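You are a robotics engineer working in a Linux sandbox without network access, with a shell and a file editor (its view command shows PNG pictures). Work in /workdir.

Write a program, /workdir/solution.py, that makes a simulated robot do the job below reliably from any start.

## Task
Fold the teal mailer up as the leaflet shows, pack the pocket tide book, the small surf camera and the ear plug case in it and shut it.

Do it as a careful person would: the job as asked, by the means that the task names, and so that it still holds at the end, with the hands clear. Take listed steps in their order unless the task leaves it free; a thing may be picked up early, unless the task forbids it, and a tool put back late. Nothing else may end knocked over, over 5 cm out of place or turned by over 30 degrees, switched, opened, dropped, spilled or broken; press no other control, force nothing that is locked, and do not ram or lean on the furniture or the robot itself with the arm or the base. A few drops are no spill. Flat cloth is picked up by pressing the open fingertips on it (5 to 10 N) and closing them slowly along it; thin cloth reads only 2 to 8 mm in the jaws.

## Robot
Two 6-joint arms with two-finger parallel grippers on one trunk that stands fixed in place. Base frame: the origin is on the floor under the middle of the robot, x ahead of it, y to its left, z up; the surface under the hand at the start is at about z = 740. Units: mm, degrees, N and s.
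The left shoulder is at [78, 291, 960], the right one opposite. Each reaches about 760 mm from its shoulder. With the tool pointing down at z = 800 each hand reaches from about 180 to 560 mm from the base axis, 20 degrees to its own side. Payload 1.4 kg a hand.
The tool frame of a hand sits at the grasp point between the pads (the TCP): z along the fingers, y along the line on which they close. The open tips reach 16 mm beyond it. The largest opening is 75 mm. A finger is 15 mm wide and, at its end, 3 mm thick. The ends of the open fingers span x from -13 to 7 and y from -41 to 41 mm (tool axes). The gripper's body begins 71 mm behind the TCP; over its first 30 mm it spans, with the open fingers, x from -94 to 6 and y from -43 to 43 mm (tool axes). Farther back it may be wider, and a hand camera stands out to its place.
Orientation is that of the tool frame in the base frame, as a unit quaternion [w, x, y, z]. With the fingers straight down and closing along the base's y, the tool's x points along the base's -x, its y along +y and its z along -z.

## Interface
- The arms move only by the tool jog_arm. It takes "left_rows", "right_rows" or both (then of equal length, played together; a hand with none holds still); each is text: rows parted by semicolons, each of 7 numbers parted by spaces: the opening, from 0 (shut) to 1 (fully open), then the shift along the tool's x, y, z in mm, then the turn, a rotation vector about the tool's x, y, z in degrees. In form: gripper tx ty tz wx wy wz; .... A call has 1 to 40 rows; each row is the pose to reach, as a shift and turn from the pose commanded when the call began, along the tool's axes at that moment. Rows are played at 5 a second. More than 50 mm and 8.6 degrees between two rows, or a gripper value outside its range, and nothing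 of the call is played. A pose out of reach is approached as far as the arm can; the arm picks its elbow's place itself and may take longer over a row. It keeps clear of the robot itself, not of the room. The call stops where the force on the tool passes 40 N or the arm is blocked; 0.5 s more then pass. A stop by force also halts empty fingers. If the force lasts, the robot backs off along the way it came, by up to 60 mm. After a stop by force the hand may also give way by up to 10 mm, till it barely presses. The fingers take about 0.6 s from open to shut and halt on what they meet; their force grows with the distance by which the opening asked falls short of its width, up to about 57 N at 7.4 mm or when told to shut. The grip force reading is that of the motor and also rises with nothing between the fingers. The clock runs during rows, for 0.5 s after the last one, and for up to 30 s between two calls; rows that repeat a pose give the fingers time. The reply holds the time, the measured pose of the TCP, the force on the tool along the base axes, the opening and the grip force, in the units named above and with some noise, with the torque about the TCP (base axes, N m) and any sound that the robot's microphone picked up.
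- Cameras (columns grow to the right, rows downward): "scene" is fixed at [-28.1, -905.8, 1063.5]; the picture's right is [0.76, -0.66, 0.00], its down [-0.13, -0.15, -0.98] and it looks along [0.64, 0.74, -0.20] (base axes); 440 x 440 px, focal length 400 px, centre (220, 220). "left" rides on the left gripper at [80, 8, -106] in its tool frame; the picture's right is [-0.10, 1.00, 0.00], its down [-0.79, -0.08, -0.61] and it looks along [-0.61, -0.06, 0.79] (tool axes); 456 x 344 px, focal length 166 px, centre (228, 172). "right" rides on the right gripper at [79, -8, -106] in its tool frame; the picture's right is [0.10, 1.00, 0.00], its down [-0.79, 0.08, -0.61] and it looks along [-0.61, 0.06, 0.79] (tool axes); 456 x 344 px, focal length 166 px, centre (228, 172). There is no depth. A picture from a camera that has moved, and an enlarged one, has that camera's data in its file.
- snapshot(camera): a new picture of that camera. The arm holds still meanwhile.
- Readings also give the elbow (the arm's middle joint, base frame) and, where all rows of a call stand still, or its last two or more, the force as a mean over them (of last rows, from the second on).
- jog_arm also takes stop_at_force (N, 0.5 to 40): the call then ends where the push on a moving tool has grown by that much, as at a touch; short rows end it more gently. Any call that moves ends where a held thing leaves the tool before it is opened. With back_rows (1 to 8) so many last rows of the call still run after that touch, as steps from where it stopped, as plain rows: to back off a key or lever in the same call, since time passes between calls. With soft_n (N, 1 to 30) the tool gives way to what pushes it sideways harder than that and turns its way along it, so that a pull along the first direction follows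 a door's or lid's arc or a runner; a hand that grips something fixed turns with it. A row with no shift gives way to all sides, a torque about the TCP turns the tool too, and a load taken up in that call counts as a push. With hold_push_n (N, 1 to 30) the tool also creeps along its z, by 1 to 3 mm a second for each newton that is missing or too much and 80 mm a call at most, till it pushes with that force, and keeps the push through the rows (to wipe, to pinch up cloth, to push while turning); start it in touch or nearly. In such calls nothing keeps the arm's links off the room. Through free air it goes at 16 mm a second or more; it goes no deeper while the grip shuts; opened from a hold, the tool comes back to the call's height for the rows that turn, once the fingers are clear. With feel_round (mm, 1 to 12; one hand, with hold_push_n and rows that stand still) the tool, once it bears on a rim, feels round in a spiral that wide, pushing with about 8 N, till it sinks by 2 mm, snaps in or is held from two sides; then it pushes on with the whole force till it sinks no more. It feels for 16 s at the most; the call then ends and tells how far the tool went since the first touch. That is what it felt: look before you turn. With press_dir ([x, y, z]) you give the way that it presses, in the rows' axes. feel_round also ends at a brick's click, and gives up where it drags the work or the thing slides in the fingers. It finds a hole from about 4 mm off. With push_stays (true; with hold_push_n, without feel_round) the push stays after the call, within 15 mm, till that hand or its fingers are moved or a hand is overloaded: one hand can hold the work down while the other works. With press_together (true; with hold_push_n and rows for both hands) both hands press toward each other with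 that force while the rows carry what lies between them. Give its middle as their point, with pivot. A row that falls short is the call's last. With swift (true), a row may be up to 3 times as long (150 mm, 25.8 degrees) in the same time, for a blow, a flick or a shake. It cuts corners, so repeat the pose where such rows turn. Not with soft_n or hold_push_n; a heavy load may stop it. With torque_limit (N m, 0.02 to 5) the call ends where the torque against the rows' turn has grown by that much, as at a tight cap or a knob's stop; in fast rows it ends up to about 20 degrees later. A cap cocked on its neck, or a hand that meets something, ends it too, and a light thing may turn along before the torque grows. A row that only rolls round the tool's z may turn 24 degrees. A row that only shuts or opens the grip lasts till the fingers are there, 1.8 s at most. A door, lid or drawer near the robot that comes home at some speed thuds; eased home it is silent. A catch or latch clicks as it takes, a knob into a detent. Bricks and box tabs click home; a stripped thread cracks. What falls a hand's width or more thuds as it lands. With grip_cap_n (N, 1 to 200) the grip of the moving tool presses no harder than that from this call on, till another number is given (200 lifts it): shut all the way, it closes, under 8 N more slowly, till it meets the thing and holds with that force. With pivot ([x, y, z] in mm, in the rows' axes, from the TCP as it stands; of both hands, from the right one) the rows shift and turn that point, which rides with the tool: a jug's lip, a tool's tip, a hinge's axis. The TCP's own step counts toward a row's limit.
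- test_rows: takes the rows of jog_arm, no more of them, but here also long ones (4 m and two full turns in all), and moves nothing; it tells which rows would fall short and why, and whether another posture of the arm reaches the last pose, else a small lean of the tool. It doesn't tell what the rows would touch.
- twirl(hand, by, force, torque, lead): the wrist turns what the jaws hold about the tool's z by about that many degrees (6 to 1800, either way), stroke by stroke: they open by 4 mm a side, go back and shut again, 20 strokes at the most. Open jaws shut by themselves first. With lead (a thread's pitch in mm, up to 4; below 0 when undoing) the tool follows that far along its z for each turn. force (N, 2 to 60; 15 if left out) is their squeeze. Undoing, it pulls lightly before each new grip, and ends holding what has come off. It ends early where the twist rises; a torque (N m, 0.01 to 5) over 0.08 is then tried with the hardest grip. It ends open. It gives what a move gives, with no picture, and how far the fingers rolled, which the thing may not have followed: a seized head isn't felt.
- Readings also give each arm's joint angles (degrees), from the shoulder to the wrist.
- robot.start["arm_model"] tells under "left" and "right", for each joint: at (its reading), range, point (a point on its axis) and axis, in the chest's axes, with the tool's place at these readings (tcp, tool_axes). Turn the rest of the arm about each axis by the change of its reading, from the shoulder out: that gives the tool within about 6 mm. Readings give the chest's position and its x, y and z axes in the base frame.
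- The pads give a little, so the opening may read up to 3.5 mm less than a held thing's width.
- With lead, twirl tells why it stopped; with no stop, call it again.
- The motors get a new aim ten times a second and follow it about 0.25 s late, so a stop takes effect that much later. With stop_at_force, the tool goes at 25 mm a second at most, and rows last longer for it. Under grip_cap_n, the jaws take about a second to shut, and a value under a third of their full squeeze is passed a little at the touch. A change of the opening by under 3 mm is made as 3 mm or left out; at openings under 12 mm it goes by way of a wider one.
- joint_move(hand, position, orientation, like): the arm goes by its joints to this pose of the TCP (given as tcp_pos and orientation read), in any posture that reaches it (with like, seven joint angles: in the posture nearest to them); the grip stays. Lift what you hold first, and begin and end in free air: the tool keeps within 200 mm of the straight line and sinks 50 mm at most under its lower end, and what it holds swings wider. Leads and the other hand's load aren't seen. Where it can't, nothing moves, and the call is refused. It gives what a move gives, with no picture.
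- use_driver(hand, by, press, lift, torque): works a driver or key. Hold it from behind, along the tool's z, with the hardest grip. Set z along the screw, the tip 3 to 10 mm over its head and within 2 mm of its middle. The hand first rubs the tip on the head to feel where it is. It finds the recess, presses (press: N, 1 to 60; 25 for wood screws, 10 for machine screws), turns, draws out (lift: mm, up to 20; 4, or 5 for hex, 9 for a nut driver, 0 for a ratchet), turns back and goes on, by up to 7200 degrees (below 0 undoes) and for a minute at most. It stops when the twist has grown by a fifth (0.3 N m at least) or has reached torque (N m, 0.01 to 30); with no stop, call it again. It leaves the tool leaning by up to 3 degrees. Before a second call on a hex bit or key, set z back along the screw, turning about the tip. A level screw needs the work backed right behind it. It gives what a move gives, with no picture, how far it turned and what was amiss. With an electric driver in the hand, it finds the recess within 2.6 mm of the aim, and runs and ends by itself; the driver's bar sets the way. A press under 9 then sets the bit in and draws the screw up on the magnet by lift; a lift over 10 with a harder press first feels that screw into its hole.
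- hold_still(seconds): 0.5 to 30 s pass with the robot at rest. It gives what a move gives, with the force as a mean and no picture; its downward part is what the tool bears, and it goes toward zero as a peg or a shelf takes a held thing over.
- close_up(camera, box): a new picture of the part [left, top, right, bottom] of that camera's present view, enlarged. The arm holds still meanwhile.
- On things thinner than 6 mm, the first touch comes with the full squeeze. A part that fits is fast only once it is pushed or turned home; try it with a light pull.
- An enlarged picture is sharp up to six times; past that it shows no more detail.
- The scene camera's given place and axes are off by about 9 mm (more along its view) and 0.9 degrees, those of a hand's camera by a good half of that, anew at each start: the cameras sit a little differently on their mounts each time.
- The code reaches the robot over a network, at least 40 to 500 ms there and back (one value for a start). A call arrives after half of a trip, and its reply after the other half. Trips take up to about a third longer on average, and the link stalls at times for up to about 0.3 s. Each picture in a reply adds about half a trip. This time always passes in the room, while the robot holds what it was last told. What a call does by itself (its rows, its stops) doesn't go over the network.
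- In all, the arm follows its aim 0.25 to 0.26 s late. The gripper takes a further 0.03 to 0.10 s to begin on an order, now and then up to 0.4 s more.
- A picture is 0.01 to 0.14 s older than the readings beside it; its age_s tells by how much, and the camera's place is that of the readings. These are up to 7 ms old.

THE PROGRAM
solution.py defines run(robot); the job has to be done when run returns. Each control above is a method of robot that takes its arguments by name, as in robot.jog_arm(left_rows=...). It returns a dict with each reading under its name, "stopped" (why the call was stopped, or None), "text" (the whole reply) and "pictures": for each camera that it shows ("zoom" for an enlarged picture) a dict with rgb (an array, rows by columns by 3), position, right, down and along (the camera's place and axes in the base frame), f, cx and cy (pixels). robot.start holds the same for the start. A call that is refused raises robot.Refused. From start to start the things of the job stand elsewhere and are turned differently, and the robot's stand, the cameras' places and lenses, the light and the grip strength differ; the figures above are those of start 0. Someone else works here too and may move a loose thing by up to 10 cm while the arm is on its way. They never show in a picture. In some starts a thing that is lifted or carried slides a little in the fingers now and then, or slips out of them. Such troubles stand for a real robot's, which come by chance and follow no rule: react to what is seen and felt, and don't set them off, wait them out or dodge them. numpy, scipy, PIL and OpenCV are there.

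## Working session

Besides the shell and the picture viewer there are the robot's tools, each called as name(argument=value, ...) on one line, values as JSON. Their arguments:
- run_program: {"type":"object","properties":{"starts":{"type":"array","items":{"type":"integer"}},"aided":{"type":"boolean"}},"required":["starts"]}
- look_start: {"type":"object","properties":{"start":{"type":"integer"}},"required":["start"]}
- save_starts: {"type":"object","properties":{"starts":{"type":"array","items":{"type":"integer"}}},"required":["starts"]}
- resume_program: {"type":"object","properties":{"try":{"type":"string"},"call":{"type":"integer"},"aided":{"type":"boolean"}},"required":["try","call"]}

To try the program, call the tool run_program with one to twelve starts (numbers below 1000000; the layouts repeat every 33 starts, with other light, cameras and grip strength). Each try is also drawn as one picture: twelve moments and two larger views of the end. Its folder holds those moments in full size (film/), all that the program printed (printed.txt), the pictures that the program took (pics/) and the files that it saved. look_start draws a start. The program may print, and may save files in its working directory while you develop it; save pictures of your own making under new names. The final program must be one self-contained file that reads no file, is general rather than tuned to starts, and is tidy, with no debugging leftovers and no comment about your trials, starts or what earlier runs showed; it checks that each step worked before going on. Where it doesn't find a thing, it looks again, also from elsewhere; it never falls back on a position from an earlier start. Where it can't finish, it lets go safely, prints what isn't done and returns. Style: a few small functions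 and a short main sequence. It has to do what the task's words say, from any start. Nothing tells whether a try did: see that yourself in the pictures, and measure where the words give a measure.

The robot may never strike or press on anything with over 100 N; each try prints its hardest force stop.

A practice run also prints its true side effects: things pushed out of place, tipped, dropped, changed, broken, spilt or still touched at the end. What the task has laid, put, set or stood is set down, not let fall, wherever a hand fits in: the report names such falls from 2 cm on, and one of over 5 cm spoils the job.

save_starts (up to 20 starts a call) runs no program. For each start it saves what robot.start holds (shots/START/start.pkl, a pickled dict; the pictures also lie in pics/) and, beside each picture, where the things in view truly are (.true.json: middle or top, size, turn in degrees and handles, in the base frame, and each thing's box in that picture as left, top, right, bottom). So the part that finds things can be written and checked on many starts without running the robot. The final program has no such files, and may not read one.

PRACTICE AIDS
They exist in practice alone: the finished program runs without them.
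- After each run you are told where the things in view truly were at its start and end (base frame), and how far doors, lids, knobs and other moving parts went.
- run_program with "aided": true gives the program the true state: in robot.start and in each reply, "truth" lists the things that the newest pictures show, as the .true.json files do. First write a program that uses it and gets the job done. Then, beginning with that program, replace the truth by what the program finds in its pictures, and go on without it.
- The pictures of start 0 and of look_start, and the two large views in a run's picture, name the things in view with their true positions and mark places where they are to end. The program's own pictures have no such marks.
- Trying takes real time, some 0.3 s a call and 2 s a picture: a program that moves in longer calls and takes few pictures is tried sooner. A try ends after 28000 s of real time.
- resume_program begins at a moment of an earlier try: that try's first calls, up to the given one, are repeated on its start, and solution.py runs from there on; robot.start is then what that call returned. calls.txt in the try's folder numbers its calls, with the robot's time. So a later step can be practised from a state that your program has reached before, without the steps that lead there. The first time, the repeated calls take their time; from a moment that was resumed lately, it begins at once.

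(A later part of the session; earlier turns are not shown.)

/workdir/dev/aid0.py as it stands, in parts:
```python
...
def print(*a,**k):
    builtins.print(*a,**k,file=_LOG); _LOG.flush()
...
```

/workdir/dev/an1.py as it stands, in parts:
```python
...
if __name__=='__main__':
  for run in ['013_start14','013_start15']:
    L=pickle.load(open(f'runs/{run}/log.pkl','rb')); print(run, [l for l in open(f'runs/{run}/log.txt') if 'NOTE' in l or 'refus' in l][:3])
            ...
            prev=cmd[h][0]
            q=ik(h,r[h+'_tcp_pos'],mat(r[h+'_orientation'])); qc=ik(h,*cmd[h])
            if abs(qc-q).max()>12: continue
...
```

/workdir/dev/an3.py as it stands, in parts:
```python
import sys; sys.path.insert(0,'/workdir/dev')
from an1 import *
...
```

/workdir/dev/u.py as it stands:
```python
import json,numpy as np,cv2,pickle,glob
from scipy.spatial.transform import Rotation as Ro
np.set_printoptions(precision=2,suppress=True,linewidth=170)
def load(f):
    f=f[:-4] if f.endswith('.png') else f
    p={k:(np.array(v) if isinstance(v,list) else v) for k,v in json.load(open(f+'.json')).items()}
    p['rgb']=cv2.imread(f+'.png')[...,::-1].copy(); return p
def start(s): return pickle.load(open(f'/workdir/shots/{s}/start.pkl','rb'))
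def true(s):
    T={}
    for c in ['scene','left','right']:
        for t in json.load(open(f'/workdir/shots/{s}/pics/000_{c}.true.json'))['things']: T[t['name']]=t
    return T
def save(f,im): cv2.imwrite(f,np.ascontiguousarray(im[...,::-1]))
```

View /workdir/v/a.png

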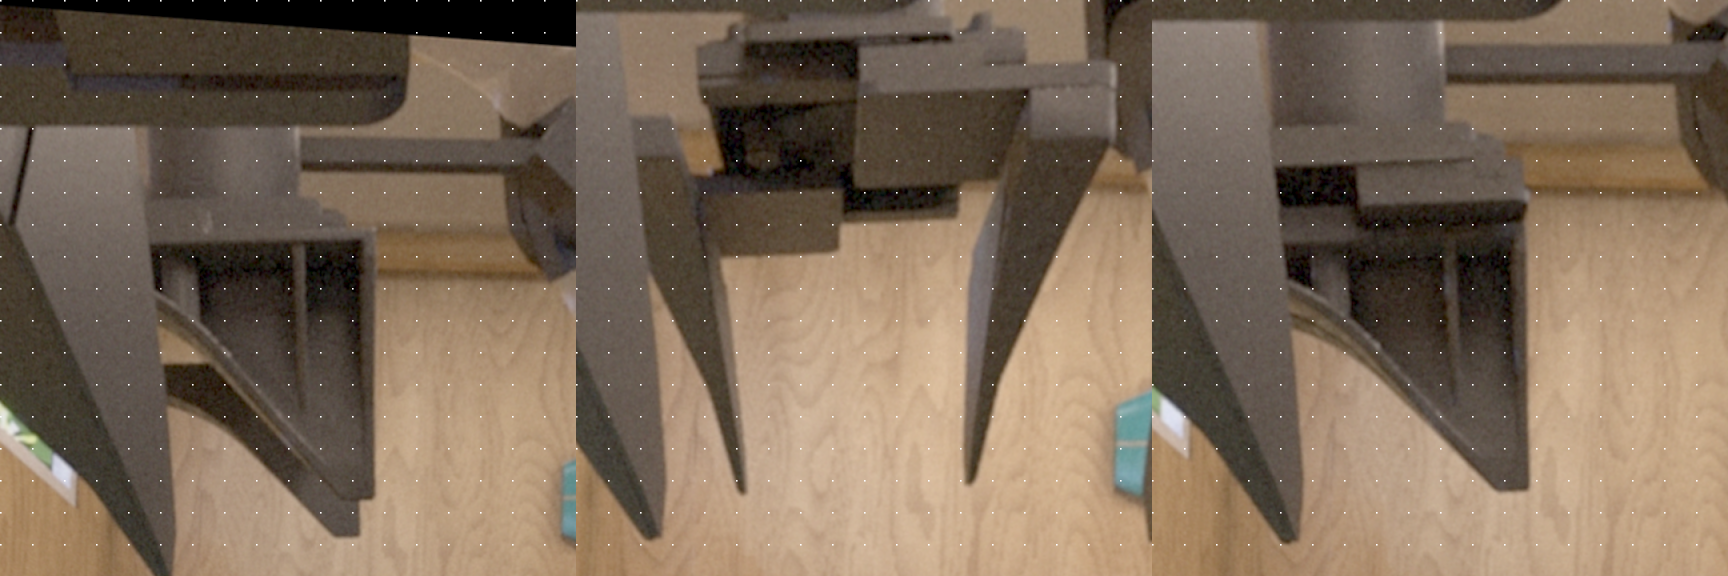

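```bash
cd /workdir
cat > dev/core.py <<'E'
import numpy as np
import cv2
from scipy.optimize import least_squares
from scipy.spatial.transform import Rotation

TABLE = 740.0
X, Y, Z = np.eye(3)
FLIP = np.diag([-1.0, 1.0, -1.0])
TIP = np.array([2.0, 0.0, 16.0])                      # middle of the fingers' ends, tool frame
LOW = np.array([-148, -88, 2, -88, 2, -118.0])
HIGH = np.array([173, 118, 175, 88, 178, 118.0])
STIFFNESS = np.array([80, 80, 80, 10, 10, 10.0])      # N m / rad
FRICTION = np.array([0.3, 1.0, 0.7, 0.55, 0.55, 0.5])  # degrees by which a moving joint trails


class Trouble(Exception):
    """A step did not work."""


# ---------------------------------------------------------------- geometry

def vec(*values):
    return np.array(values, float)


def unit(v):
    return v / np.linalg.norm(v)


def turn(rotvec):
    """Rotation matrix of a rotation vector in degrees."""
    return cv2.Rodrigues(np.radians(np.asarray(rotvec, float)))[0]


def turn_of(R):
    return np.degrees(Rotation.from_matrix(R).as_rotvec())


def pose(R=np.eye(3), p=(0, 0, 0)):
    T = np.eye(4)
    T[:3, :3], T[:3, 3] = R, p
    return T


def small(x):
    """Pose of a shift and a rotation vector."""
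    return pose(turn(x[3:6]), x[:3])


def inv(T):
    return pose(T[:3, :3].T, -T[:3, :3].T @ T[:3, 3])


def apply(T, points):
    return np.asarray(points, float) @ T[:3, :3].T + T[:3, 3]


def yaw_of(T):
    return np.degrees(np.arctan2(T[1, 0], T[0, 0]))


def wrap(degrees):
    return (degrees + 180) % 360 - 180


def on_table(x, y, yaw):
    return pose(turn(yaw * Z), (x, y, TABLE))


def forward(side, q):
    """Pose of the fingers' ends, and the joints' points and axes."""
    R, p = np.eye(3), vec(60, 300 * side, 960)
    points, axes = [], []
    for axis, angle, link in zip((-side * Z, Y, Y, Y, side * X, side * Z), q - vec(0, 0, 90, 90, 90, 0),
                                 ((20, 0, 0), (0, 0, 264), (245, 0, 60), (0, 0, -74), (0, 0, 0), (-44, 0, -166.3))):
        points.append(p)
        axes.append(R @ axis)
        R = R @ turn(axis * angle)
        p = p + R @ link
    return pose(R @ FLIP, p + R @ FLIP @ TIP), np.array(points), np.array(axes)


def inverse(side, T):
    """Joint angles for a pose of the fingers' ends; NaN where it is too far."""
    w = apply(T, -TIP - (44, 0, 166.3)) - (60, 300 * side, 960)
    swing = np.arctan2(w[1], w[0])
    pitch, tilt, roll = Rotation.from_matrix(turn(-np.degrees(swing) * Z) @ T[:3, :3] @ FLIP).as_euler("YXZ")
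    r, z = np.hypot(w[0], w[1]) - 20 + 74 * np.sin(pitch), w[2] + 74 * np.cos(pitch)
    span, upper, fore = np.hypot(r, z), 264, np.hypot(245, 60)
    if not 100 < span < upper + fore:
        return np.full(6, np.nan)
    shoulder = np.arctan2(r, z) - np.arccos((upper ** 2 + span ** 2 - fore ** 2) / (2 * upper * span))
    elbow = np.pi - np.arccos((upper ** 2 + fore ** 2 - span ** 2) / (2 * upper * fore)) + np.arctan2(60, 245)
    return np.degrees([-side * swing, shoulder, elbow, pitch - shoulder - elbow + np.pi,
                       side * tilt + np.pi / 2, side * roll])


def between(A, B, share):
    R = A[:3, :3] @ turn(share * turn_of(A[:3, :3].T @ B[:3, :3]))
    return pose(R, A[:3, 3] + share * (B[:3, 3] - A[:3, 3]))


# ---------------------------------------------------------------- arms

class Arm:
    """One arm, moved in true coordinates: its calibration, friction and give are allowed for."""

    def __init__(self, robot, name):
        self.robot, self.name, self.side = robot, name, 1 if name == "left" else -1
        self.errors = np.zeros(15)          # joint offsets, base shift and turn, camera turn
        self.lens = None                    # the camera's pose in the frame of the fingers' ends
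        self.read(robot.start)
        self.sent = self.sensed
        self.aim, self.opening = self.at, self.width
        self.force, self.drag, self.trim = np.zeros(3), np.zeros(6), np.zeros(6)

    def read(self, reply):
        w, x, y, z = reply[self.name + "_orientation"]
        self.sensed = pose(Rotation.from_quat([x, y, z, w]).as_matrix(), reply[self.name + "_tcp_pos"]) @ pose(p=TIP)
        self.q = inverse(self.side, self.sensed)
        self.width = reply[self.name + "_grip_width"]

    def true_pose(self, q, errors):
        return small(errors[6:12] * (1, 1, 0, 0, 0, 0) + 0) @ self.mount(errors) @ forward(self.side, q + errors[:6])[0]

    def mount(self, errors):
        foot = pose(p=(60, 300 * self.side, 900))
        return foot @ small(errors[6:12] * (0, 0, 1, 1, 1, 1)) @ inv(foot)

    @property
    def at(self):
        return self.true_pose(self.q, self.errors)

    def joints(self, T):
        base = small(self.errors[6:12] * (1, 1, 0, 0, 0, 0)) @ self.mount(self.errors)
        return inverse(self.side, inv(base) @ T) - self.errors[:6]

    def reaches(self, T, spare=3):
        q = self.joints(T)
        return bool(np.all((q > LOW + spare) & (q < HIGH - spare))) and q[2] > 22

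    def command(self, T, force, before):
        """The pose to command so that the fingers' ends come to T and push with this force."""
        q = self.joints(T)
        if np.isnan(q).any():
            raise Trouble(f"the {self.name} hand cannot reach {T[:3, 3].round()}")
        self.drag = np.clip(self.drag + np.nan_to_num(q - self.joints(before)) / 0.25, -1, 1)
        tool, points, axes = forward(self.side, q)
        torque = np.cross(axes, tool[:3, 3] - points) @ force / 1000
        return forward(self.side, q + np.degrees(torque / STIFFNESS) + FRICTION * self.drag + self.trim)[0]

    def plan(self, way, speed):
        """Commanded poses and openings, row by row, along way points (pose, opening, force)."""
        rows = []
        for point in way:
            T, opening, force = (tuple(point) + (None, None))[:3] if isinstance(point, tuple) else (point, None, None)
            opening = self.opening if opening is None else opening
            force = np.zeros(3) if force is None else np.asarray(force, float)
            A, F, before = self.aim, self.force, self.aim
            count = int(np.ceil(max(np.linalg.norm(T[:3, 3] - A[:3, 3]) / (speed / 5), np.linalg.norm(force - F) / 4,
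                                    np.linalg.norm(turn_of(A[:3, :3].T @ T[:3, :3])) / min(6, speed / 12), 1) - 1e-6))
            for k in range(1, count + 1):
                step = between(A, T, k / count)
                rows.append((self.command(step, F + (force - F) * k / count, before), opening))
                before = step
            self.aim, self.opening, self.force = T, opening, force
        return rows

    def text(self, rows):
        back = inv(self.sent @ pose(p=-TIP))
        steps = [(back @ T @ pose(p=-TIP), opening) for T, opening in rows]
        return "; ".join(" ".join(f"{v:.3f}" for v in (min(opening / 75, 1), *T[:3, 3], *turn_of(T[:3, :3])))
                         for T, opening in steps)

    def move(self, *way, speed=120, rest=1, **options):
        return play({self: self.plan(way, speed)}, rest, **options)

    def jump(self, T):
        """Go by the joints, through free air; this also puts the commanded pose beyond doubt."""
        self.force, self.drag, self.trim = np.zeros(3), np.zeros(6), np.zeros(6)
        q = self.joints(T)
        if np.isnan(q).any():
            raise Trouble(f"the {self.name} hand cannot reach {T[:3, 3].round()}")
        sent = forward(self.side, q)[0]
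        x, y, z, w = Rotation.from_matrix(sent[:3, :3]).as_quat()
        reply = self.robot.joint_move(hand=self.name, position=apply(sent, -TIP).tolist(), orientation=[w, x, y, z],
                                      like=np.insert(q, 2, 0).tolist())
        self.sent, self.aim = sent, T
        self.read(reply)
        watch(reply, [self])

    def settle(self, within=0.8):
        """In free air, work off what is left between the aim and the true place."""
        for _ in range(3):
            if np.linalg.norm(self.at[:3, 3] - self.aim[:3, 3]) < within:
                return
            miss = self.joints(self.aim) - self.q
            held = inverse(self.side, self.sent) - self.q
            moving = np.abs(miss) > 0.06
            self.drag = np.where(moving, np.sign(miss), self.drag)
            self.trim += np.where(moving & (np.sign(held) == np.sign(miss)), 0.8 * miss, 0)
            self.move(self.aim, rest=2)


def play(plans, rest=1, **options):
    """Play the planned rows of one or both arms together."""
    count = max(len(rows) for rows in plans.values()) + rest
    plans = {arm: rows + rows[-1:] * (count - len(rows)) for arm, rows in plans.items()}
    for first in range(0, count, 40):
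        part = {arm: rows[first:first + 40] for arm, rows in plans.items()}
        reply = next(iter(plans)).robot.jog_arm(**{arm.name + "_rows": arm.text(rows) for arm, rows in part.items()}, **options)
        for arm, rows in part.items():
            arm.read(reply)
            arm.sent = rows[-1][0]
        if reply["stopped"] or "out of reach" in reply["text"]:
            for arm in plans:
                arm.sent, arm.aim, arm.force = arm.sensed, arm.at, np.zeros(3)
            break
    watch(reply, list(plans))
    return reply


E
python3 - <<'E'
s=open('/workdir/dev/core.py').read()
s=s.replace('''        return small(errors[6:12] * (1, 1, 0, 0, 0, 0) + 0) @ self.mount(errors) @ forward''','''        return self.mount(errors) @ forward''')
s=s.replace("small(errors[6:12] * (0, 0, 1, 1, 1, 1))","small(errors[6:12])")
s=s.replace('''        base = small(self.errors[6:12] * (1, 1, 0, 0, 0, 0)) @ self.mount(self.errors)
        return inverse(self.side, inv(base) @ T)''','''        return inverse(self.side, inv(self.mount(self.errors)) @ T)''')
open('/workdir/dev/core.py','w').write(s)
import sys; sys.path.insert(0,'/workdir/dev')
from u import *; import core as c
d=start(7)
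for h,sd in (('left',1),('right',-1)):
    q=np.delete(d[h+'_joint angles'],2); T=c.forward(sd,q)[0]; print(c.apply(T,-c.TIP),d[h+'_tcp_pos'],c.inverse(sd,T)-q)
# tips in the calibration zooms
import glob
ims=[]
for run in ['013_start14','013_start15']:
    m,data=pickle.load(open(f'/workdir/runs/{run}/data.pkl','rb'))
    for h,r,p,cmd in data:
        if cmd is None: ims.append(p['rgb']); print(p['f'],p['cx'],p['cy'])
save('/workdir/v/a.png',np.hstack(ims))
E
```

```text
[ 249.34  481.89 1004.86] [249.2, 481.6, 1004.7] [ 0. -0.  0.  0.  0.  0.]
[ 271.98 -444.54  981.47] [271.9, -444.7, 981.5] [-0. -0.  0. -0. -0. -0.]
628.9 220.4 198.6
628.9 220.4 198.6
628.9 220.4 198.6
628.9 220.4 198.6
```

View /workdir/v/a.png

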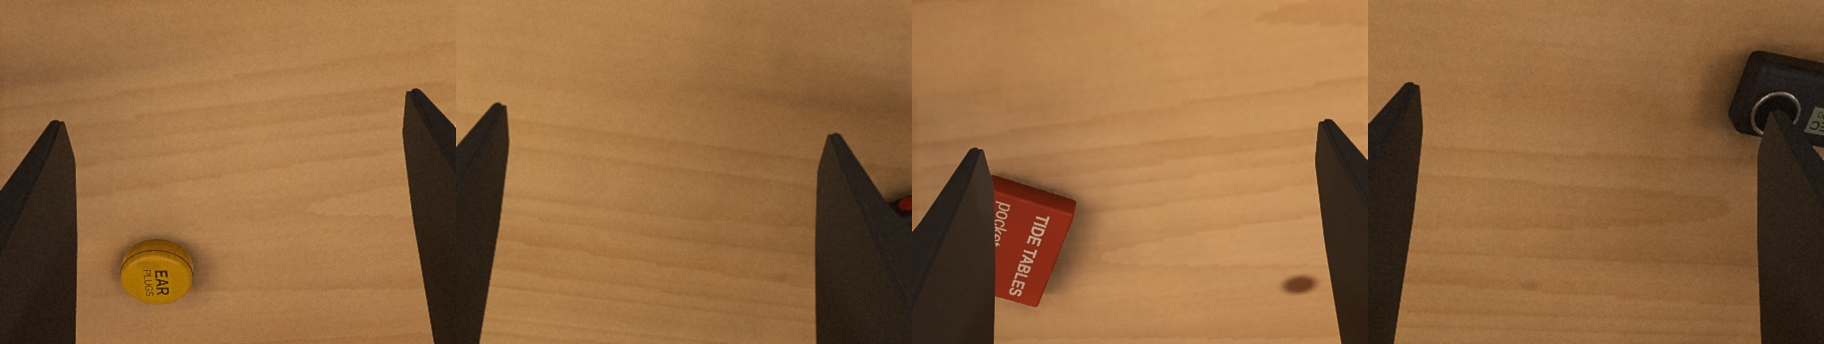

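```bash
cd /workdir; ls; ls dev runs
```

```text
__pycache__
dev
pics
runs
shots
solution.py
start0
v
dev:
aid0.py
an1.py
an2.py
an3.py
cal.pkl
core.py
e1.py
e2.py
e3.py
e4.py
e5.py
e6.py
e7.py
e8.py
fit0.py
lib0.py
mk.sh
sheet.py
u.py

runs:
003_start0
004_start14
005_start22
006_start22
007_start22
008_start12
009_start18
010_start18
011_start18
012_start22
013_start14
013_start15
```

```bash
cd /workdir/dev; cat core.py; cat mk.sh; cat aid0.py; cat u.py
```

```text
import numpy as np
import cv2
from scipy.optimize import least_squares
from scipy.spatial.transform import Rotation

TABLE = 740.0
X, Y, Z = np.eye(3)
FLIP = np.diag([-1.0, 1.0, -1.0])
TIP = np.array([2.0, 0.0, 16.0])                      # middle of the fingers' ends, tool frame
LOW = np.array([-148, -88, 2, -88, 2, -118.0])
HIGH = np.array([173, 118, 175, 88, 178, 118.0])
STIFFNESS = np.array([80, 80, 80, 10, 10, 10.0])      # N m / rad
FRICTION = np.array([0.3, 1.0, 0.7, 0.55, 0.55, 0.5])  # degrees by which a moving joint trails


class Trouble(Exception):
    """A step did not work."""


# ---------------------------------------------------------------- geometry

def vec(*values):
    return np.array(values, float)


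def unit(v):
    return v / np.linalg.norm(v)


def turn(rotvec):
    """Rotation matrix of a rotation vector in degrees."""
    return cv2.Rodrigues(np.radians(np.asarray(rotvec, float)))[0]


def turn_of(R):
    return np.degrees(Rotation.from_matrix(R).as_rotvec())


def pose(R=np.eye(3), p=(0, 0, 0)):
    T = np.eye(4)
    T[:3, :3], T[:3, 3] = R, p
    return T


def small(x):
    """Pose of a shift and a rotation vector."""
    return pose(turn(x[3:6]), x[:3])


def inv(T):
    return pose(T[:3, :3].T, -T[:3, :3].T @ T[:3, 3])


def apply(T, points):
    return np.asarray(points, float) @ T[:3, :3].T + T[:3, 3]


def yaw_of(T):
    return np.degrees(np.arctan2(T[1, 0], T[0, 0]))


def wrap(degrees):
    return (degrees + 180) % 360 - 180


def on_table(x, y, yaw):
    return pose(turn(yaw * Z), (x, y, TABLE))


def forward(side, q):
    """Pose of the fingers' ends, and the joints' points and axes."""
    R, p = np.eye(3), vec(60, 300 * side, 960)
    points, axes = [], []
    for axis, angle, link in zip((-side * Z, Y, Y, Y, side * X, side * Z), q - vec(0, 0, 90, 90, 90, 0),
                                 ((20, 0, 0), (0, 0, 264), (245, 0, 60), (0, 0, -74), (0, 0, 0), (-44, 0, -166.3))):
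        points.append(p)
        axes.append(R @ axis)
        R = R @ turn(axis * angle)
        p = p + R @ link
    return pose(R @ FLIP, p + R @ FLIP @ TIP), np.array(points), np.array(axes)


def inverse(side, T):
    """Joint angles for a pose of the fingers' ends; NaN where it is too far."""
    w = apply(T, -TIP - (44, 0, 166.3)) - (60, 300 * side, 960)
    swing = np.arctan2(w[1], w[0])
    pitch, tilt, roll = Rotation.from_matrix(turn(-np.degrees(swing) * Z) @ T[:3, :3] @ FLIP).as_euler("YXZ")
    r, z = np.hypot(w[0], w[1]) - 20 + 74 * np.sin(pitch), w[2] + 74 * np.cos(pitch)
    span, upper, fore = np.hypot(r, z), 264, np.hypot(245, 60)
    if not 100 < span < upper + fore:
        return np.full(6, np.nan)
    shoulder = np.arctan2(r, z) - np.arccos((upper ** 2 + span ** 2 - fore ** 2) / (2 * upper * span))
    elbow = np.pi - np.arccos((upper ** 2 + fore ** 2 - span ** 2) / (2 * upper * fore)) + np.arctan2(60, 245)
    return np.degrees([-side * swing, shoulder, elbow, pitch - shoulder - elbow + np.pi,
                       side * tilt + np.pi / 2, side * roll])


def between(A, B, share):
    R = A[:3, :3] @ turn(share * turn_of(A[:3, :3].T @ B[:3, :3]))
    return pose(R, A[:3, 3] + share * (B[:3, 3] - A[:3, 3]))


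# ---------------------------------------------------------------- arms

class Arm:
    """One arm, moved in true coordinates: its calibration, friction and give are allowed for."""

    def __init__(self, robot, name):
        self.robot, self.name, self.side = robot, name, 1 if name == "left" else -1
        self.errors = np.zeros(15)          # joint offsets, base shift and turn, camera turn
        self.lens = None                    # the camera's pose in the frame of the fingers' ends
        self.read(robot.start)
        self.sent = self.sensed
        self.aim, self.opening = self.at, self.width
        self.force, self.drag, self.trim = np.zeros(3), np.zeros(6), np.zeros(6)

    def read(self, reply):
        w, x, y, z = reply[self.name + "_orientation"]
        self.sensed = pose(Rotation.from_quat([x, y, z, w]).as_matrix(), reply[self.name + "_tcp_pos"]) @ pose(p=TIP)
        self.q = inverse(self.side, self.sensed)
        self.width = reply[self.name + "_grip_width"]

    def true_pose(self, q, errors):
        return self.mount(errors) @ forward(self.side, q + errors[:6])[0]

    def mount(self, errors):
        foot = pose(p=(60, 300 * self.side, 900))
        return foot @ small(errors[6:12]) @ inv(foot)

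    @property
    def at(self):
        return self.true_pose(self.q, self.errors)

    def joints(self, T):
        return inverse(self.side, inv(self.mount(self.errors)) @ T) - self.errors[:6]

    def reaches(self, T, spare=3):
        q = self.joints(T)
        return bool(np.all((q > LOW + spare) & (q < HIGH - spare))) and q[2] > 22

    def command(self, T, force, before):
        """The pose to command so that the fingers' ends come to T and push with this force."""
        q = self.joints(T)
        if np.isnan(q).any():
            raise Trouble(f"the {self.name} hand cannot reach {T[:3, 3].round()}")
        self.drag = np.clip(self.drag + np.nan_to_num(q - self.joints(before)) / 0.25, -1, 1)
        tool, points, axes = forward(self.side, q)
        torque = np.cross(axes, tool[:3, 3] - points) @ force / 1000
        return forward(self.side, q + np.degrees(torque / STIFFNESS) + FRICTION * self.drag + self.trim)[0]

    def plan(self, way, speed):
        """Commanded poses and openings, row by row, along way points (pose, opening, force)."""
        rows = []
        for point in way:
            T, opening, force = (tuple(point) + (None, None))[:3] if isinstance(point, tuple) else (point, None, None)
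            opening = self.opening if opening is None else opening
            force = np.zeros(3) if force is None else np.asarray(force, float)
            A, F, before = self.aim, self.force, self.aim
            count = int(np.ceil(max(np.linalg.norm(T[:3, 3] - A[:3, 3]) / (speed / 5), np.linalg.norm(force - F) / 4,
                                    np.linalg.norm(turn_of(A[:3, :3].T @ T[:3, :3])) / min(6, speed / 12), 1) - 1e-6))
            for k in range(1, count + 1):
                step = between(A, T, k / count)
                rows.append((self.command(step, F + (force - F) * k / count, before), opening))
                before = step
            self.aim, self.opening, self.force = T, opening, force
        return rows

    def text(self, rows):
        back = inv(self.sent @ pose(p=-TIP))
        steps = [(back @ T @ pose(p=-TIP), opening) for T, opening in rows]
        return "; ".join(" ".join(f"{v:.3f}" for v in (min(opening / 75, 1), *T[:3, 3], *turn_of(T[:3, :3])))
                         for T, opening in steps)

    def move(self, *way, speed=120, rest=1, **options):
        return play({self: self.plan(way, speed)}, rest, **options)

    def jump(self, T):
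        """Go by the joints, through free air; this also puts the commanded pose beyond doubt."""
        self.force, self.drag, self.trim = np.zeros(3), np.zeros(6), np.zeros(6)
        q = self.joints(T)
        if np.isnan(q).any():
            raise Trouble(f"the {self.name} hand cannot reach {T[:3, 3].round()}")
        sent = forward(self.side, q)[0]
        x, y, z, w = Rotation.from_matrix(sent[:3, :3]).as_quat()
        reply = self.robot.joint_move(hand=self.name, position=apply(sent, -TIP).tolist(), orientation=[w, x, y, z],
                                      like=np.insert(q, 2, 0).tolist())
        self.sent, self.aim = sent, T
        self.read(reply)
        watch(reply, [self])

    def settle(self, within=0.8):
        """In free air, work off what is left between the aim and the true place."""
        for _ in range(3):
            if np.linalg.norm(self.at[:3, 3] - self.aim[:3, 3]) < within:
                return
            miss = self.joints(self.aim) - self.q
            held = inverse(self.side, self.sent) - self.q
            moving = np.abs(miss) > 0.06
            self.drag = np.where(moving, np.sign(miss), self.drag)
            self.trim += np.where(moving & (np.sign(held) == np.sign(miss)), 0.8 * miss, 0)
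            self.move(self.aim, rest=2)


def play(plans, rest=1, **options):
    """Play the planned rows of one or both arms together."""
    count = max(len(rows) for rows in plans.values()) + rest
    plans = {arm: rows + rows[-1:] * (count - len(rows)) for arm, rows in plans.items()}
    for first in range(0, count, 40):
        part = {arm: rows[first:first + 40] for arm, rows in plans.items()}
        reply = next(iter(plans)).robot.jog_arm(**{arm.name + "_rows": arm.text(rows) for arm, rows in part.items()}, **options)
        for arm, rows in part.items():
            arm.read(reply)
            arm.sent = rows[-1][0]
        if reply["stopped"] or "out of reach" in reply["text"]:
            for arm in plans:
                arm.sent, arm.aim, arm.force = arm.sensed, arm.at, np.zeros(3)
            break
    watch(reply, list(plans))
    return reply


#!/bin/sh
cd /workdir/dev; cat "$@" > ../solution.py; python3 -m py_compile ../solution.py
import builtins
_LOG=open('log.txt','w')
def print(*a,**k):
    builtins.print(*a,**k,file=_LOG); _LOG.flush()
def truth(r): return {t['name'].replace('teal mailer ','').replace('teal ',''):t for t in r.get('truth',[])} if not isinstance(r.get('truth'),dict) else {t['name'].replace('teal mailer ','').replace('teal ',''):t for t in r['truth']['things']}
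def short(n): return ''.join(w[0] for w in n.split()) if n!='lid' else 'lid'
def tell(r,tag=''):
    T=truth(r); m=T.get('mailer')
    print('   ',tag,(m['centre'],m['yaw'],m['tilt']) if m else None,{short(n):t['now'] for n,t in T.items() if 'now' in t and abs(t['now'])>.5})
class Frame:
    def __init__(s,c,yaw): s.c=np.array([c[0],c[1],740.]); s.yaw=yaw; s.R=rot([0,0,1],yaw)
    def __call__(s,x,y,z): return s.c+s.R@[x,y,z]
def tcp(tip,R,off=(-3,0,16)): return np.array(tip)-R@np.array(off,float)
import json,numpy as np,cv2,pickle,glob
from scipy.spatial.transform import Rotation as Ro
np.set_printoptions(precision=2,suppress=True,linewidth=170)
def load(f):
    f=f[:-4] if f.endswith('.png') else f
    p={k:(np.array(v) if isinstance(v,list) else v) for k,v in json.load(open(f+'.json')).items()}
    p['rgb']=cv2.imread(f+'.png')[...,::-1].copy(); return p
def start(s): return pickle.load(open(f'/workdir/shots/{s}/start.pkl','rb'))
def true(s):
    T={}
    for c in ['scene','left','right']:
        for t in json.load(open(f'/workdir/shots/{s}/pics/000_{c}.true.json'))['things']: T[t['name']]=t
    return T
def save(f,im): cv2.imwrite(f,np.ascontiguousarray(im[...,::-1]))
```

```bash
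cd /workdir/dev; cat fit0.py; cat an3.py; cat e8.py; cat lib0.py
```

```text
import sys; sys.path.insert(0,'/workdir/dev')
from u import *
from scipy.optimize import least_squares
from scipy.ndimage import map_coordinates
TOP=2.8
# right half, counter-clockwise
HALF=np.array([(10,-117),(87.4,-117),(87.4,-115),(111,-113.5),(136,-100),(136,-60),(133,-57.5),(133,-56),(153.8,-56),(153.8,-52),(222.5,-49.5),
 (222.5,49.5),(153.8,52),(153.8,56),(133,56),(133,57.5),(136,60),(136,100),(111,113.5),(87.4,115),(87.4,117),(80,118),(92,121),(105,130),(118,144),(131,163),(131,196),(81,213),(81,221.7),(76,221.7),(76,258),(73,269),(66,276),(55,279)],float)
def outline(H=HALF): return np.vstack([H,(H*[-1,1])[::-1]])
def samples(poly,step=5,minlen=6):
    P=[];N=[];I=[]
    for i,(a,b) in enumerate(zip(poly,np.roll(poly,-1,0))):
        L=np.linalg.norm(b-a)
        if L<minlen or (i==len(poly)-1): continue
        n=max(1,int(L/step)); t=(np.arange(n)+.5)/n
        P+=list(a+t[:,None]*(b-a)); N+=[np.array([b[1]-a[1],a[0]-b[0]])/L]*n; I+=[i]*n
    return np.array(P),np.array(N),np.array(I)
def cam(p): return np.array([p['right'],p['down'],p['along']]).T
def px(p,Q): return np.stack([p['cx']+p['f']*Q[...,0]/Q[...,2]-.5,p['cy']+p['f']*Q[...,1]/Q[...,2]-.5],-1)
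def tealness(rgb):
    f=rgb.astype('f4'); return (f[...,1]-f[...,0])/(f[...,1]+f[...,0]+20)
def edges(p,uv,n,L):
    k=np.arange(-L,L+.01,.5); S=uv[:,None]+k[None,:,None]*n[:,None]
    H,W=p['rgb'].shape[:2]
    ok=(S[...,0].min(1)>0)&(S[...,0].max(1)<W-1)&(S[...,1].min(1)>0)&(S[...,1].max(1)<H-1)
    col=cv2.remap(p['rgb'].astype('f4'),S[...,0].astype('f4'),S[...,1].astype('f4'),cv2.INTER_LINEAR)
    t=np.clip((tealness(col)-.06)/.1,-1,1); c=np.cumsum(t,1); j=c.argmax(1); r=np.arange(len(j))
    ok&=(j>3)&(j<len(k)-5); j=np.clip(j,4,len(k)-6)
    a=col[r,j-4];b=col[r,j+5]
    ok&=(tealness(a)>.12)&(tealness(b)<.03)
    w=col[r[:,None],j[:,None]+np.arange(-4,6)]
    d=(a-b); al=np.clip(((w-b[:,None])*d[:,None]).sum(-1)/((d*d).sum(-1)[:,None]+1),0,1)
    off=k[j-4]+(al.sum(1)-.5)*.5
    return off,ok,b
def fit(ps,R,t,poly,Ls=(14,8,5,4,4)):
    # R,t : mailer frame -> camera frame
    P,N,I=samples(poly); P=np.c_[P,np.full(len(P),TOP)]; N=np.c_[N,0*N[:,0]]; T=np.cross([0,0,1],N)
    for L in Ls:
        obs=[]
        for p in ps:
            Q=P@R.T+t; uv=px(p,Q); tt=px(p,Q+T@R.T)-uv; n=np.c_[tt[:,1],-tt[:,0]]; n/=np.linalg.norm(n,axis=1)[:,None]
            n*=np.sign(((px(p,Q+N@R.T)-uv)*n).sum(1))[:,None]
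            off,ok,b=edges(p,uv,n,L); ok&=Q[:,2]>10; ok&=b.max(1)>70
            obs.append((p,np.where(ok)[0],(uv+off[:,None]*n)[ok],n[ok]))
        def res(x):
            Q=P@(R@Ro.from_rotvec(x[3:]/200).as_matrix()).T+t+x[:3]
            return np.concatenate([((px(p,Q[i])-u)*n).sum(1) for p,i,u,n in obs])
        r=least_squares(res,np.zeros(6),loss='cauchy',f_scale=max(.4,L/6))
        R=R@Ro.from_rotvec(r.x[3:]/200).as_matrix(); t=t+r.x[:3]
    return R,t,obs,r.fun
if __name__=='__main__':
    allp=[];poly=outline()
    for s in range(33):
        d=start(s);m=true(s)['teal mailer'];Rm=Ro.from_euler('z',m['yaw'],degrees=True).as_matrix();c=np.array([*m['centre'][:2],740])
        for h in ['left','right']:
            p=d['pictures'][h];C=cam(p)
            R,t,obs,f=fit([p],C.T@Rm,C.T@(c-p['position']),poly)
            Ct=Rm@R.T;pt=c-Ct@t
            n=(abs(f)<.7).sum()
            if s<14: print(s,h,n,len(f),pt-p['position'],np.degrees(Ro.from_matrix(Ct@C.T).as_rotvec()))
            if n>130: allp.append((p,R,t))
    S=3;X,Y=np.meshgrid(np.arange(-10,240,1/S),np.arange(290,-130,-1/S));acc=[]
    for p,R,t in allp:
        for sg in (1,-1):
            Q=np.stack([X*sg,Y,0*X+TOP],-1)@R.T+t;uv=px(p,Q).astype('f4')
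            im=cv2.remap(p['rgb'],uv[...,0],uv[...,1],cv2.INTER_CUBIC); w=(im.max(-1)>75)*(Q[...,2]<330)
            acc.append((np.clip((tealness(im)+.15)/.45,0,1)*w,w))
    A=sum(a for a,w in acc)/(sum(w*1. for a,w in acc)+1e-6)
    im=np.repeat((A*255).astype('u1')[...,None],3,2)
    cv2.polylines(im,[np.round(np.c_[(poly[:,0]+10)*S,(290-poly[:,1])*S]*8).astype('i4')],True,(255,0,0),1,cv2.LINE_AA,3)
    save('/workdir/v/a.png',im); print(len(allp))
import sys; sys.path.insert(0,'/workdir/dev')
from an1 import *
out=pickle.load(open('dev/cal.pkl','rb'))
def grav(h,q):
    # rough gravity torques
    def U(q):
        p2,p3,p4,p5,p,R=links(h,q); return 9.81e-3*(1.2*(p2[2]+p3[2])/2+1.0*(p3[2]*.4+p4[2]*.6)+.45*p5[2]+.8*(p5+R@[5,0,70])[2])
    return np.array([(U(q+.01*np.eye(6)[i])-U(q))/np.radians(.01) for i in range(6)])
for (run,h),D in out.items():
    G=np.array([grav(h,d['q']) for d in D]); E=np.array([d['qc']-d['q'] for d in D]); Q=np.array([d['q'] for d in D])
    def res(x,mode):
        r=[]
        for d,g,e in zip(D,G,E):
            dq=x[:6].copy()
            if 'g' in mode: dq=dq+x[12:18]*g
            if 'b' in mode: dq=dq+x[18:24]*np.tanh(e/.2)
            if 's' in mode: dq=dq+x[24:30]*(d['q']-Q.mean(0))/30
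            if 'p' in mode: dq=dq+x[36:42]*np.tanh(g/.1)
            p,R=links(h,d['q']+dq)[4:]
            pc=p+R@(d['co']+x[6:9]); C=R@Ro.from_rotvec(np.radians(x[9:12])).as_matrix()@d['cR']
            if 'w' in mode:
                W=Ro.from_rotvec(np.radians(x[33:36])).as_matrix(); o=np.array([400,0,740]); pc=o+W@(pc-o)+x[30:33]; C=W@C
            # error measured at the finger tip
            tip=d['cR'].T@(np.array([0,0,16])-d['co'])
            r.append(np.r_[pc+C@tip-d['pt']-d['Ct']@tip,3*rv(C@d['Ct'].T)])
        return np.r_[np.ravel(r),x[:6]/5,x[6:9]/4,x[9:12]/.5,x[12:]/5]
    for mode in ['','w','wg','wb','ws','wgb','wgbp']:
        r=least_squares(res,np.zeros(42),args=(mode,)); f=r.fun[:6*len(D)].reshape(-1,6); x=r.x
        print(run[-2:],h[0],mode.ljust(5),f.std(0)/[1,1,1,3,3,3],*((x[:6],x[6:12],'\n   g',x[12:18],'b',x[18:24],'w',x[30:36]) if mode=='wgb' else ()))
def run(robot):
    b=Bot(robot); T=truth(robot.start); M=Frame(T['mailer']['centre'],T['mailer']['yaw'])
    rng=np.random.default_rng(1); data=[]
    for h in SIDE: b.go(h,[250,420*SIDE[h],930],down(0),g=1)
    for h,s in SIDE.items():
        data.append((h,dict(b.last),b.snap(h,[170,120,290,210]),None))
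        n=0
        while n<22:
            R=rot([1,0,0],-s*rng.uniform(-10,65))@rot([0,1,0],rng.uniform(-35,15))@down(-s*rng.uniform(-30,120))
            p=M(0,30,0)+[rng.uniform(-80,50),s*rng.uniform(-30,150),rng.uniform(80,170)]
            if margin(h,p,R)<8 or links(h,ik(h,p,R))[2][2]<830 or links(h,ik(h,p,R))[2][0]>480: continue
            try: r=robot.joint_move(hand=h,position=list(p),orientation=quat(R))
            except robot.Refused as e: print('refused',p,str(e)[:100]); continue
            b.cmd[h]=(p,R); b.last=r
            b.go(h,p+rng.normal(0,10,3),R@Ro.from_rotvec(rng.normal(0,.05,3)).as_matrix(),rest=5)
            data.append((h,{k:v for k,v in b.last.items() if k not in('text','truth')},b.snap(h),b.cmd[h])); n+=1
        robot.joint_move(hand=h,position=[250,420*s,930],orientation=quat(down(0))); b.cmd[h]=(np.array([250,420*s,930.]),down(0))
    pickle.dump((T['mailer'],data),open('data.pkl','wb'))
    for h,s in SIDE.items():
        for lean in (0,45):
            R=rot([1,0,0],-s*lean)@down(0); c=np.array([340,s*330,740.]) if h=='left' else np.array([300,-170,740.])
            b.go(h,tcp(c+[0,0,60],R),R,g=0)
            for d in ([0,0,-5],[0,0,-20],[10,0,-20],[-10,0,-20],[0,10,-20],[0,-10,-20],[0,0,-32],[0,0,-10],[0,0,60]): b.go(h,tcp(c+d,R),step=10,rest=5)
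        b.go(h,[250,420*s,930],down(0))
import numpy as np, cv2, pickle, time
from scipy.spatial.transform import Rotation as Ro
np.set_printoptions(precision=1,suppress=True,linewidth=170)
def rot(axis,deg):
    a=np.array(axis,float); return Ro.from_rotvec(a/np.linalg.norm(a)*np.radians(deg)).as_matrix()
def down(yaw):
    return rot([0,0,1],yaw)@np.diag([-1.,1,-1])
def quat(R):
    x,y,z,w=Ro.from_matrix(R).as_quat(); return [float(w),float(x),float(y),float(z)]
def mat(q):
    return Ro.from_quat([q[1],q[2],q[3],q[0]]).as_matrix()
def rv(R): return np.degrees(Ro.from_matrix(R).as_rotvec())
class Bot:
    def __init__(s,robot):
        s.r=robot; s.last=robot.start; s.log=[]
        s.cmd={h:s.pose(h) for h in ('left','right')}
        s.g={h:s.last[h+'_grip_width']/75 for h in ('left','right')}
    def pose(s,h): return np.array(s.last[h+'_tcp_pos']),mat(s.last[h+'_orientation'])
    def rows(s,h,path):
        p0,R0=s.cmd[h]
        return '; '.join(' '.join('%.3f'%v for v in [g,*(R0.T@(p-p0)),*rv(R0.T@R)]) for p,R,g in path)
    def play(s,paths,**kw):
        n=max(len(p) for p in paths.values())
        paths={h:p+[p[-1]]*(n-len(p)) for h,p in paths.items()}
        for i in range(0,n,40):
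            r=s.r.jog_arm(**{h+'_rows':s.rows(h,p[i:i+40]) for h,p in paths.items()},**kw)
            s.last=r
            for l in r['text'].split('\n'):
                if not l.startswith(('left_','right_','time','chest','truth')) and 'joints allow' not in l: print('  NOTE',l[:300])
            for h,p in paths.items():
                q=p[i:i+40][-1]; s.cmd[h]=(q[0],q[1]); s.g[h]=q[2]
            s.log.append((dict(s.cmd),{k:v for k,v in r.items() if k not in('pictures','text')})); pickle.dump(s.log,open('log.pkl','wb'))
            if r['stopped']:
                for h in paths: s.cmd[h]=s.pose(h)
                break
        return r
    def line(s,h,p=None,R=None,g=None,step=40,turn=8,start=None,rest=0):
        p0,R0=s.cmd[h] if start is None else start[:2]
        p=p0 if p is None else np.array(p,float); R=R0 if R is None else R
        g=(s.g[h] if start is None else start[2]) if g is None else g
        w=rv(R0.T@R); n=int(max(1,np.ceil(np.linalg.norm(p-p0)/step),np.ceil(np.linalg.norm(w)/turn)))
        return [(p0+(p-p0)*k/n,R0@Ro.from_rotvec(np.radians(w)*k/n).as_matrix(),g) for k in range(1,n+1)]+[(p,R,g)]*rest
    def go(s,h,p=None,R=None,g=None,step=40,turn=8,rest=0,**kw):
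        r=s.play({h:s.line(h,p,R,g,step,turn,rest=rest)},**kw); s.show(h); return r
    def show(s,h):
        p,R=s.pose(h); c,C=s.cmd[h]; r=s.last
        print('t%.1f'%r['time_s'],h[0],'p',p,'err',p-c,'rerr',rv(R@C.T),'F',r[h+'_wrist_force'],'w',r[h+'_grip_width'])
    def snap(s,cam,box=None):
        r=s.r.close_up(camera=cam,box=box) if box else s.r.snapshot(camera=cam)
        s.shot=r
        return r['pictures']['zoom' if box else cam]
SIDE={'left':1,'right':-1}
LO=np.array([-148,-88,2,-88,2,-118.]); HI=np.array([173,118,175,88,178,118.])
def links(h,q):
    s=SIDE[h]
    R1=rot([0,0,1],-s*q[0]); p2=np.array([60,300*s,960.])+R1@[20,0,0]
    R2=R1@rot([0,1,0],q[1]); p3=p2+R2@[0,0,264]
    R3=R2@rot([0,1,0],q[2]-90); p4=p3+R3@[245,0,60]
    R4=R3@rot([0,1,0],q[3]-90); p5=p4+R4@[0,0,-74]
    R6=R4@rot([1,0,0],s*(q[4]-90))@rot([0,0,1],s*q[5])@np.diag([-1.,1,-1])
    return p2,p3,p4,p5,p5+R6@[44,0,166.3],R6
def ik(h,p,R):
    s=SIDE[h]; w=np.array(p)-R@[44,0,166.3]-[60,300*s,960]
    a=np.arctan2(w[1],w[0]); Q=rot([0,0,1],-np.degrees(a))@R@np.diag([-1.,1,-1])
    b,c,d=Ro.from_matrix(Q).as_euler('YXZ')
    r=np.hypot(w[0],w[1])-20+74*np.sin(b); z=w[2]+74*np.cos(b); L=np.hypot(r,z); f=np.hypot(245,60)
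    if L>=264+f: return None
    q2=np.arctan2(r,z)-np.arccos((264**2+L*L-f*f)/(2*264*L))
    e=np.pi-np.arccos((264**2+f*f-L*L)/(2*264*f))+np.arctan2(60,245)
    q=np.degrees([-s*a,q2,e,b-q2-e+np.pi,s*c+np.pi/2,s*d])
    return q
def margin(h,p,R):
    q=ik(h,p,R)
    return -99 if q is None else min((q-LO).min(),(HI-q).min())
```

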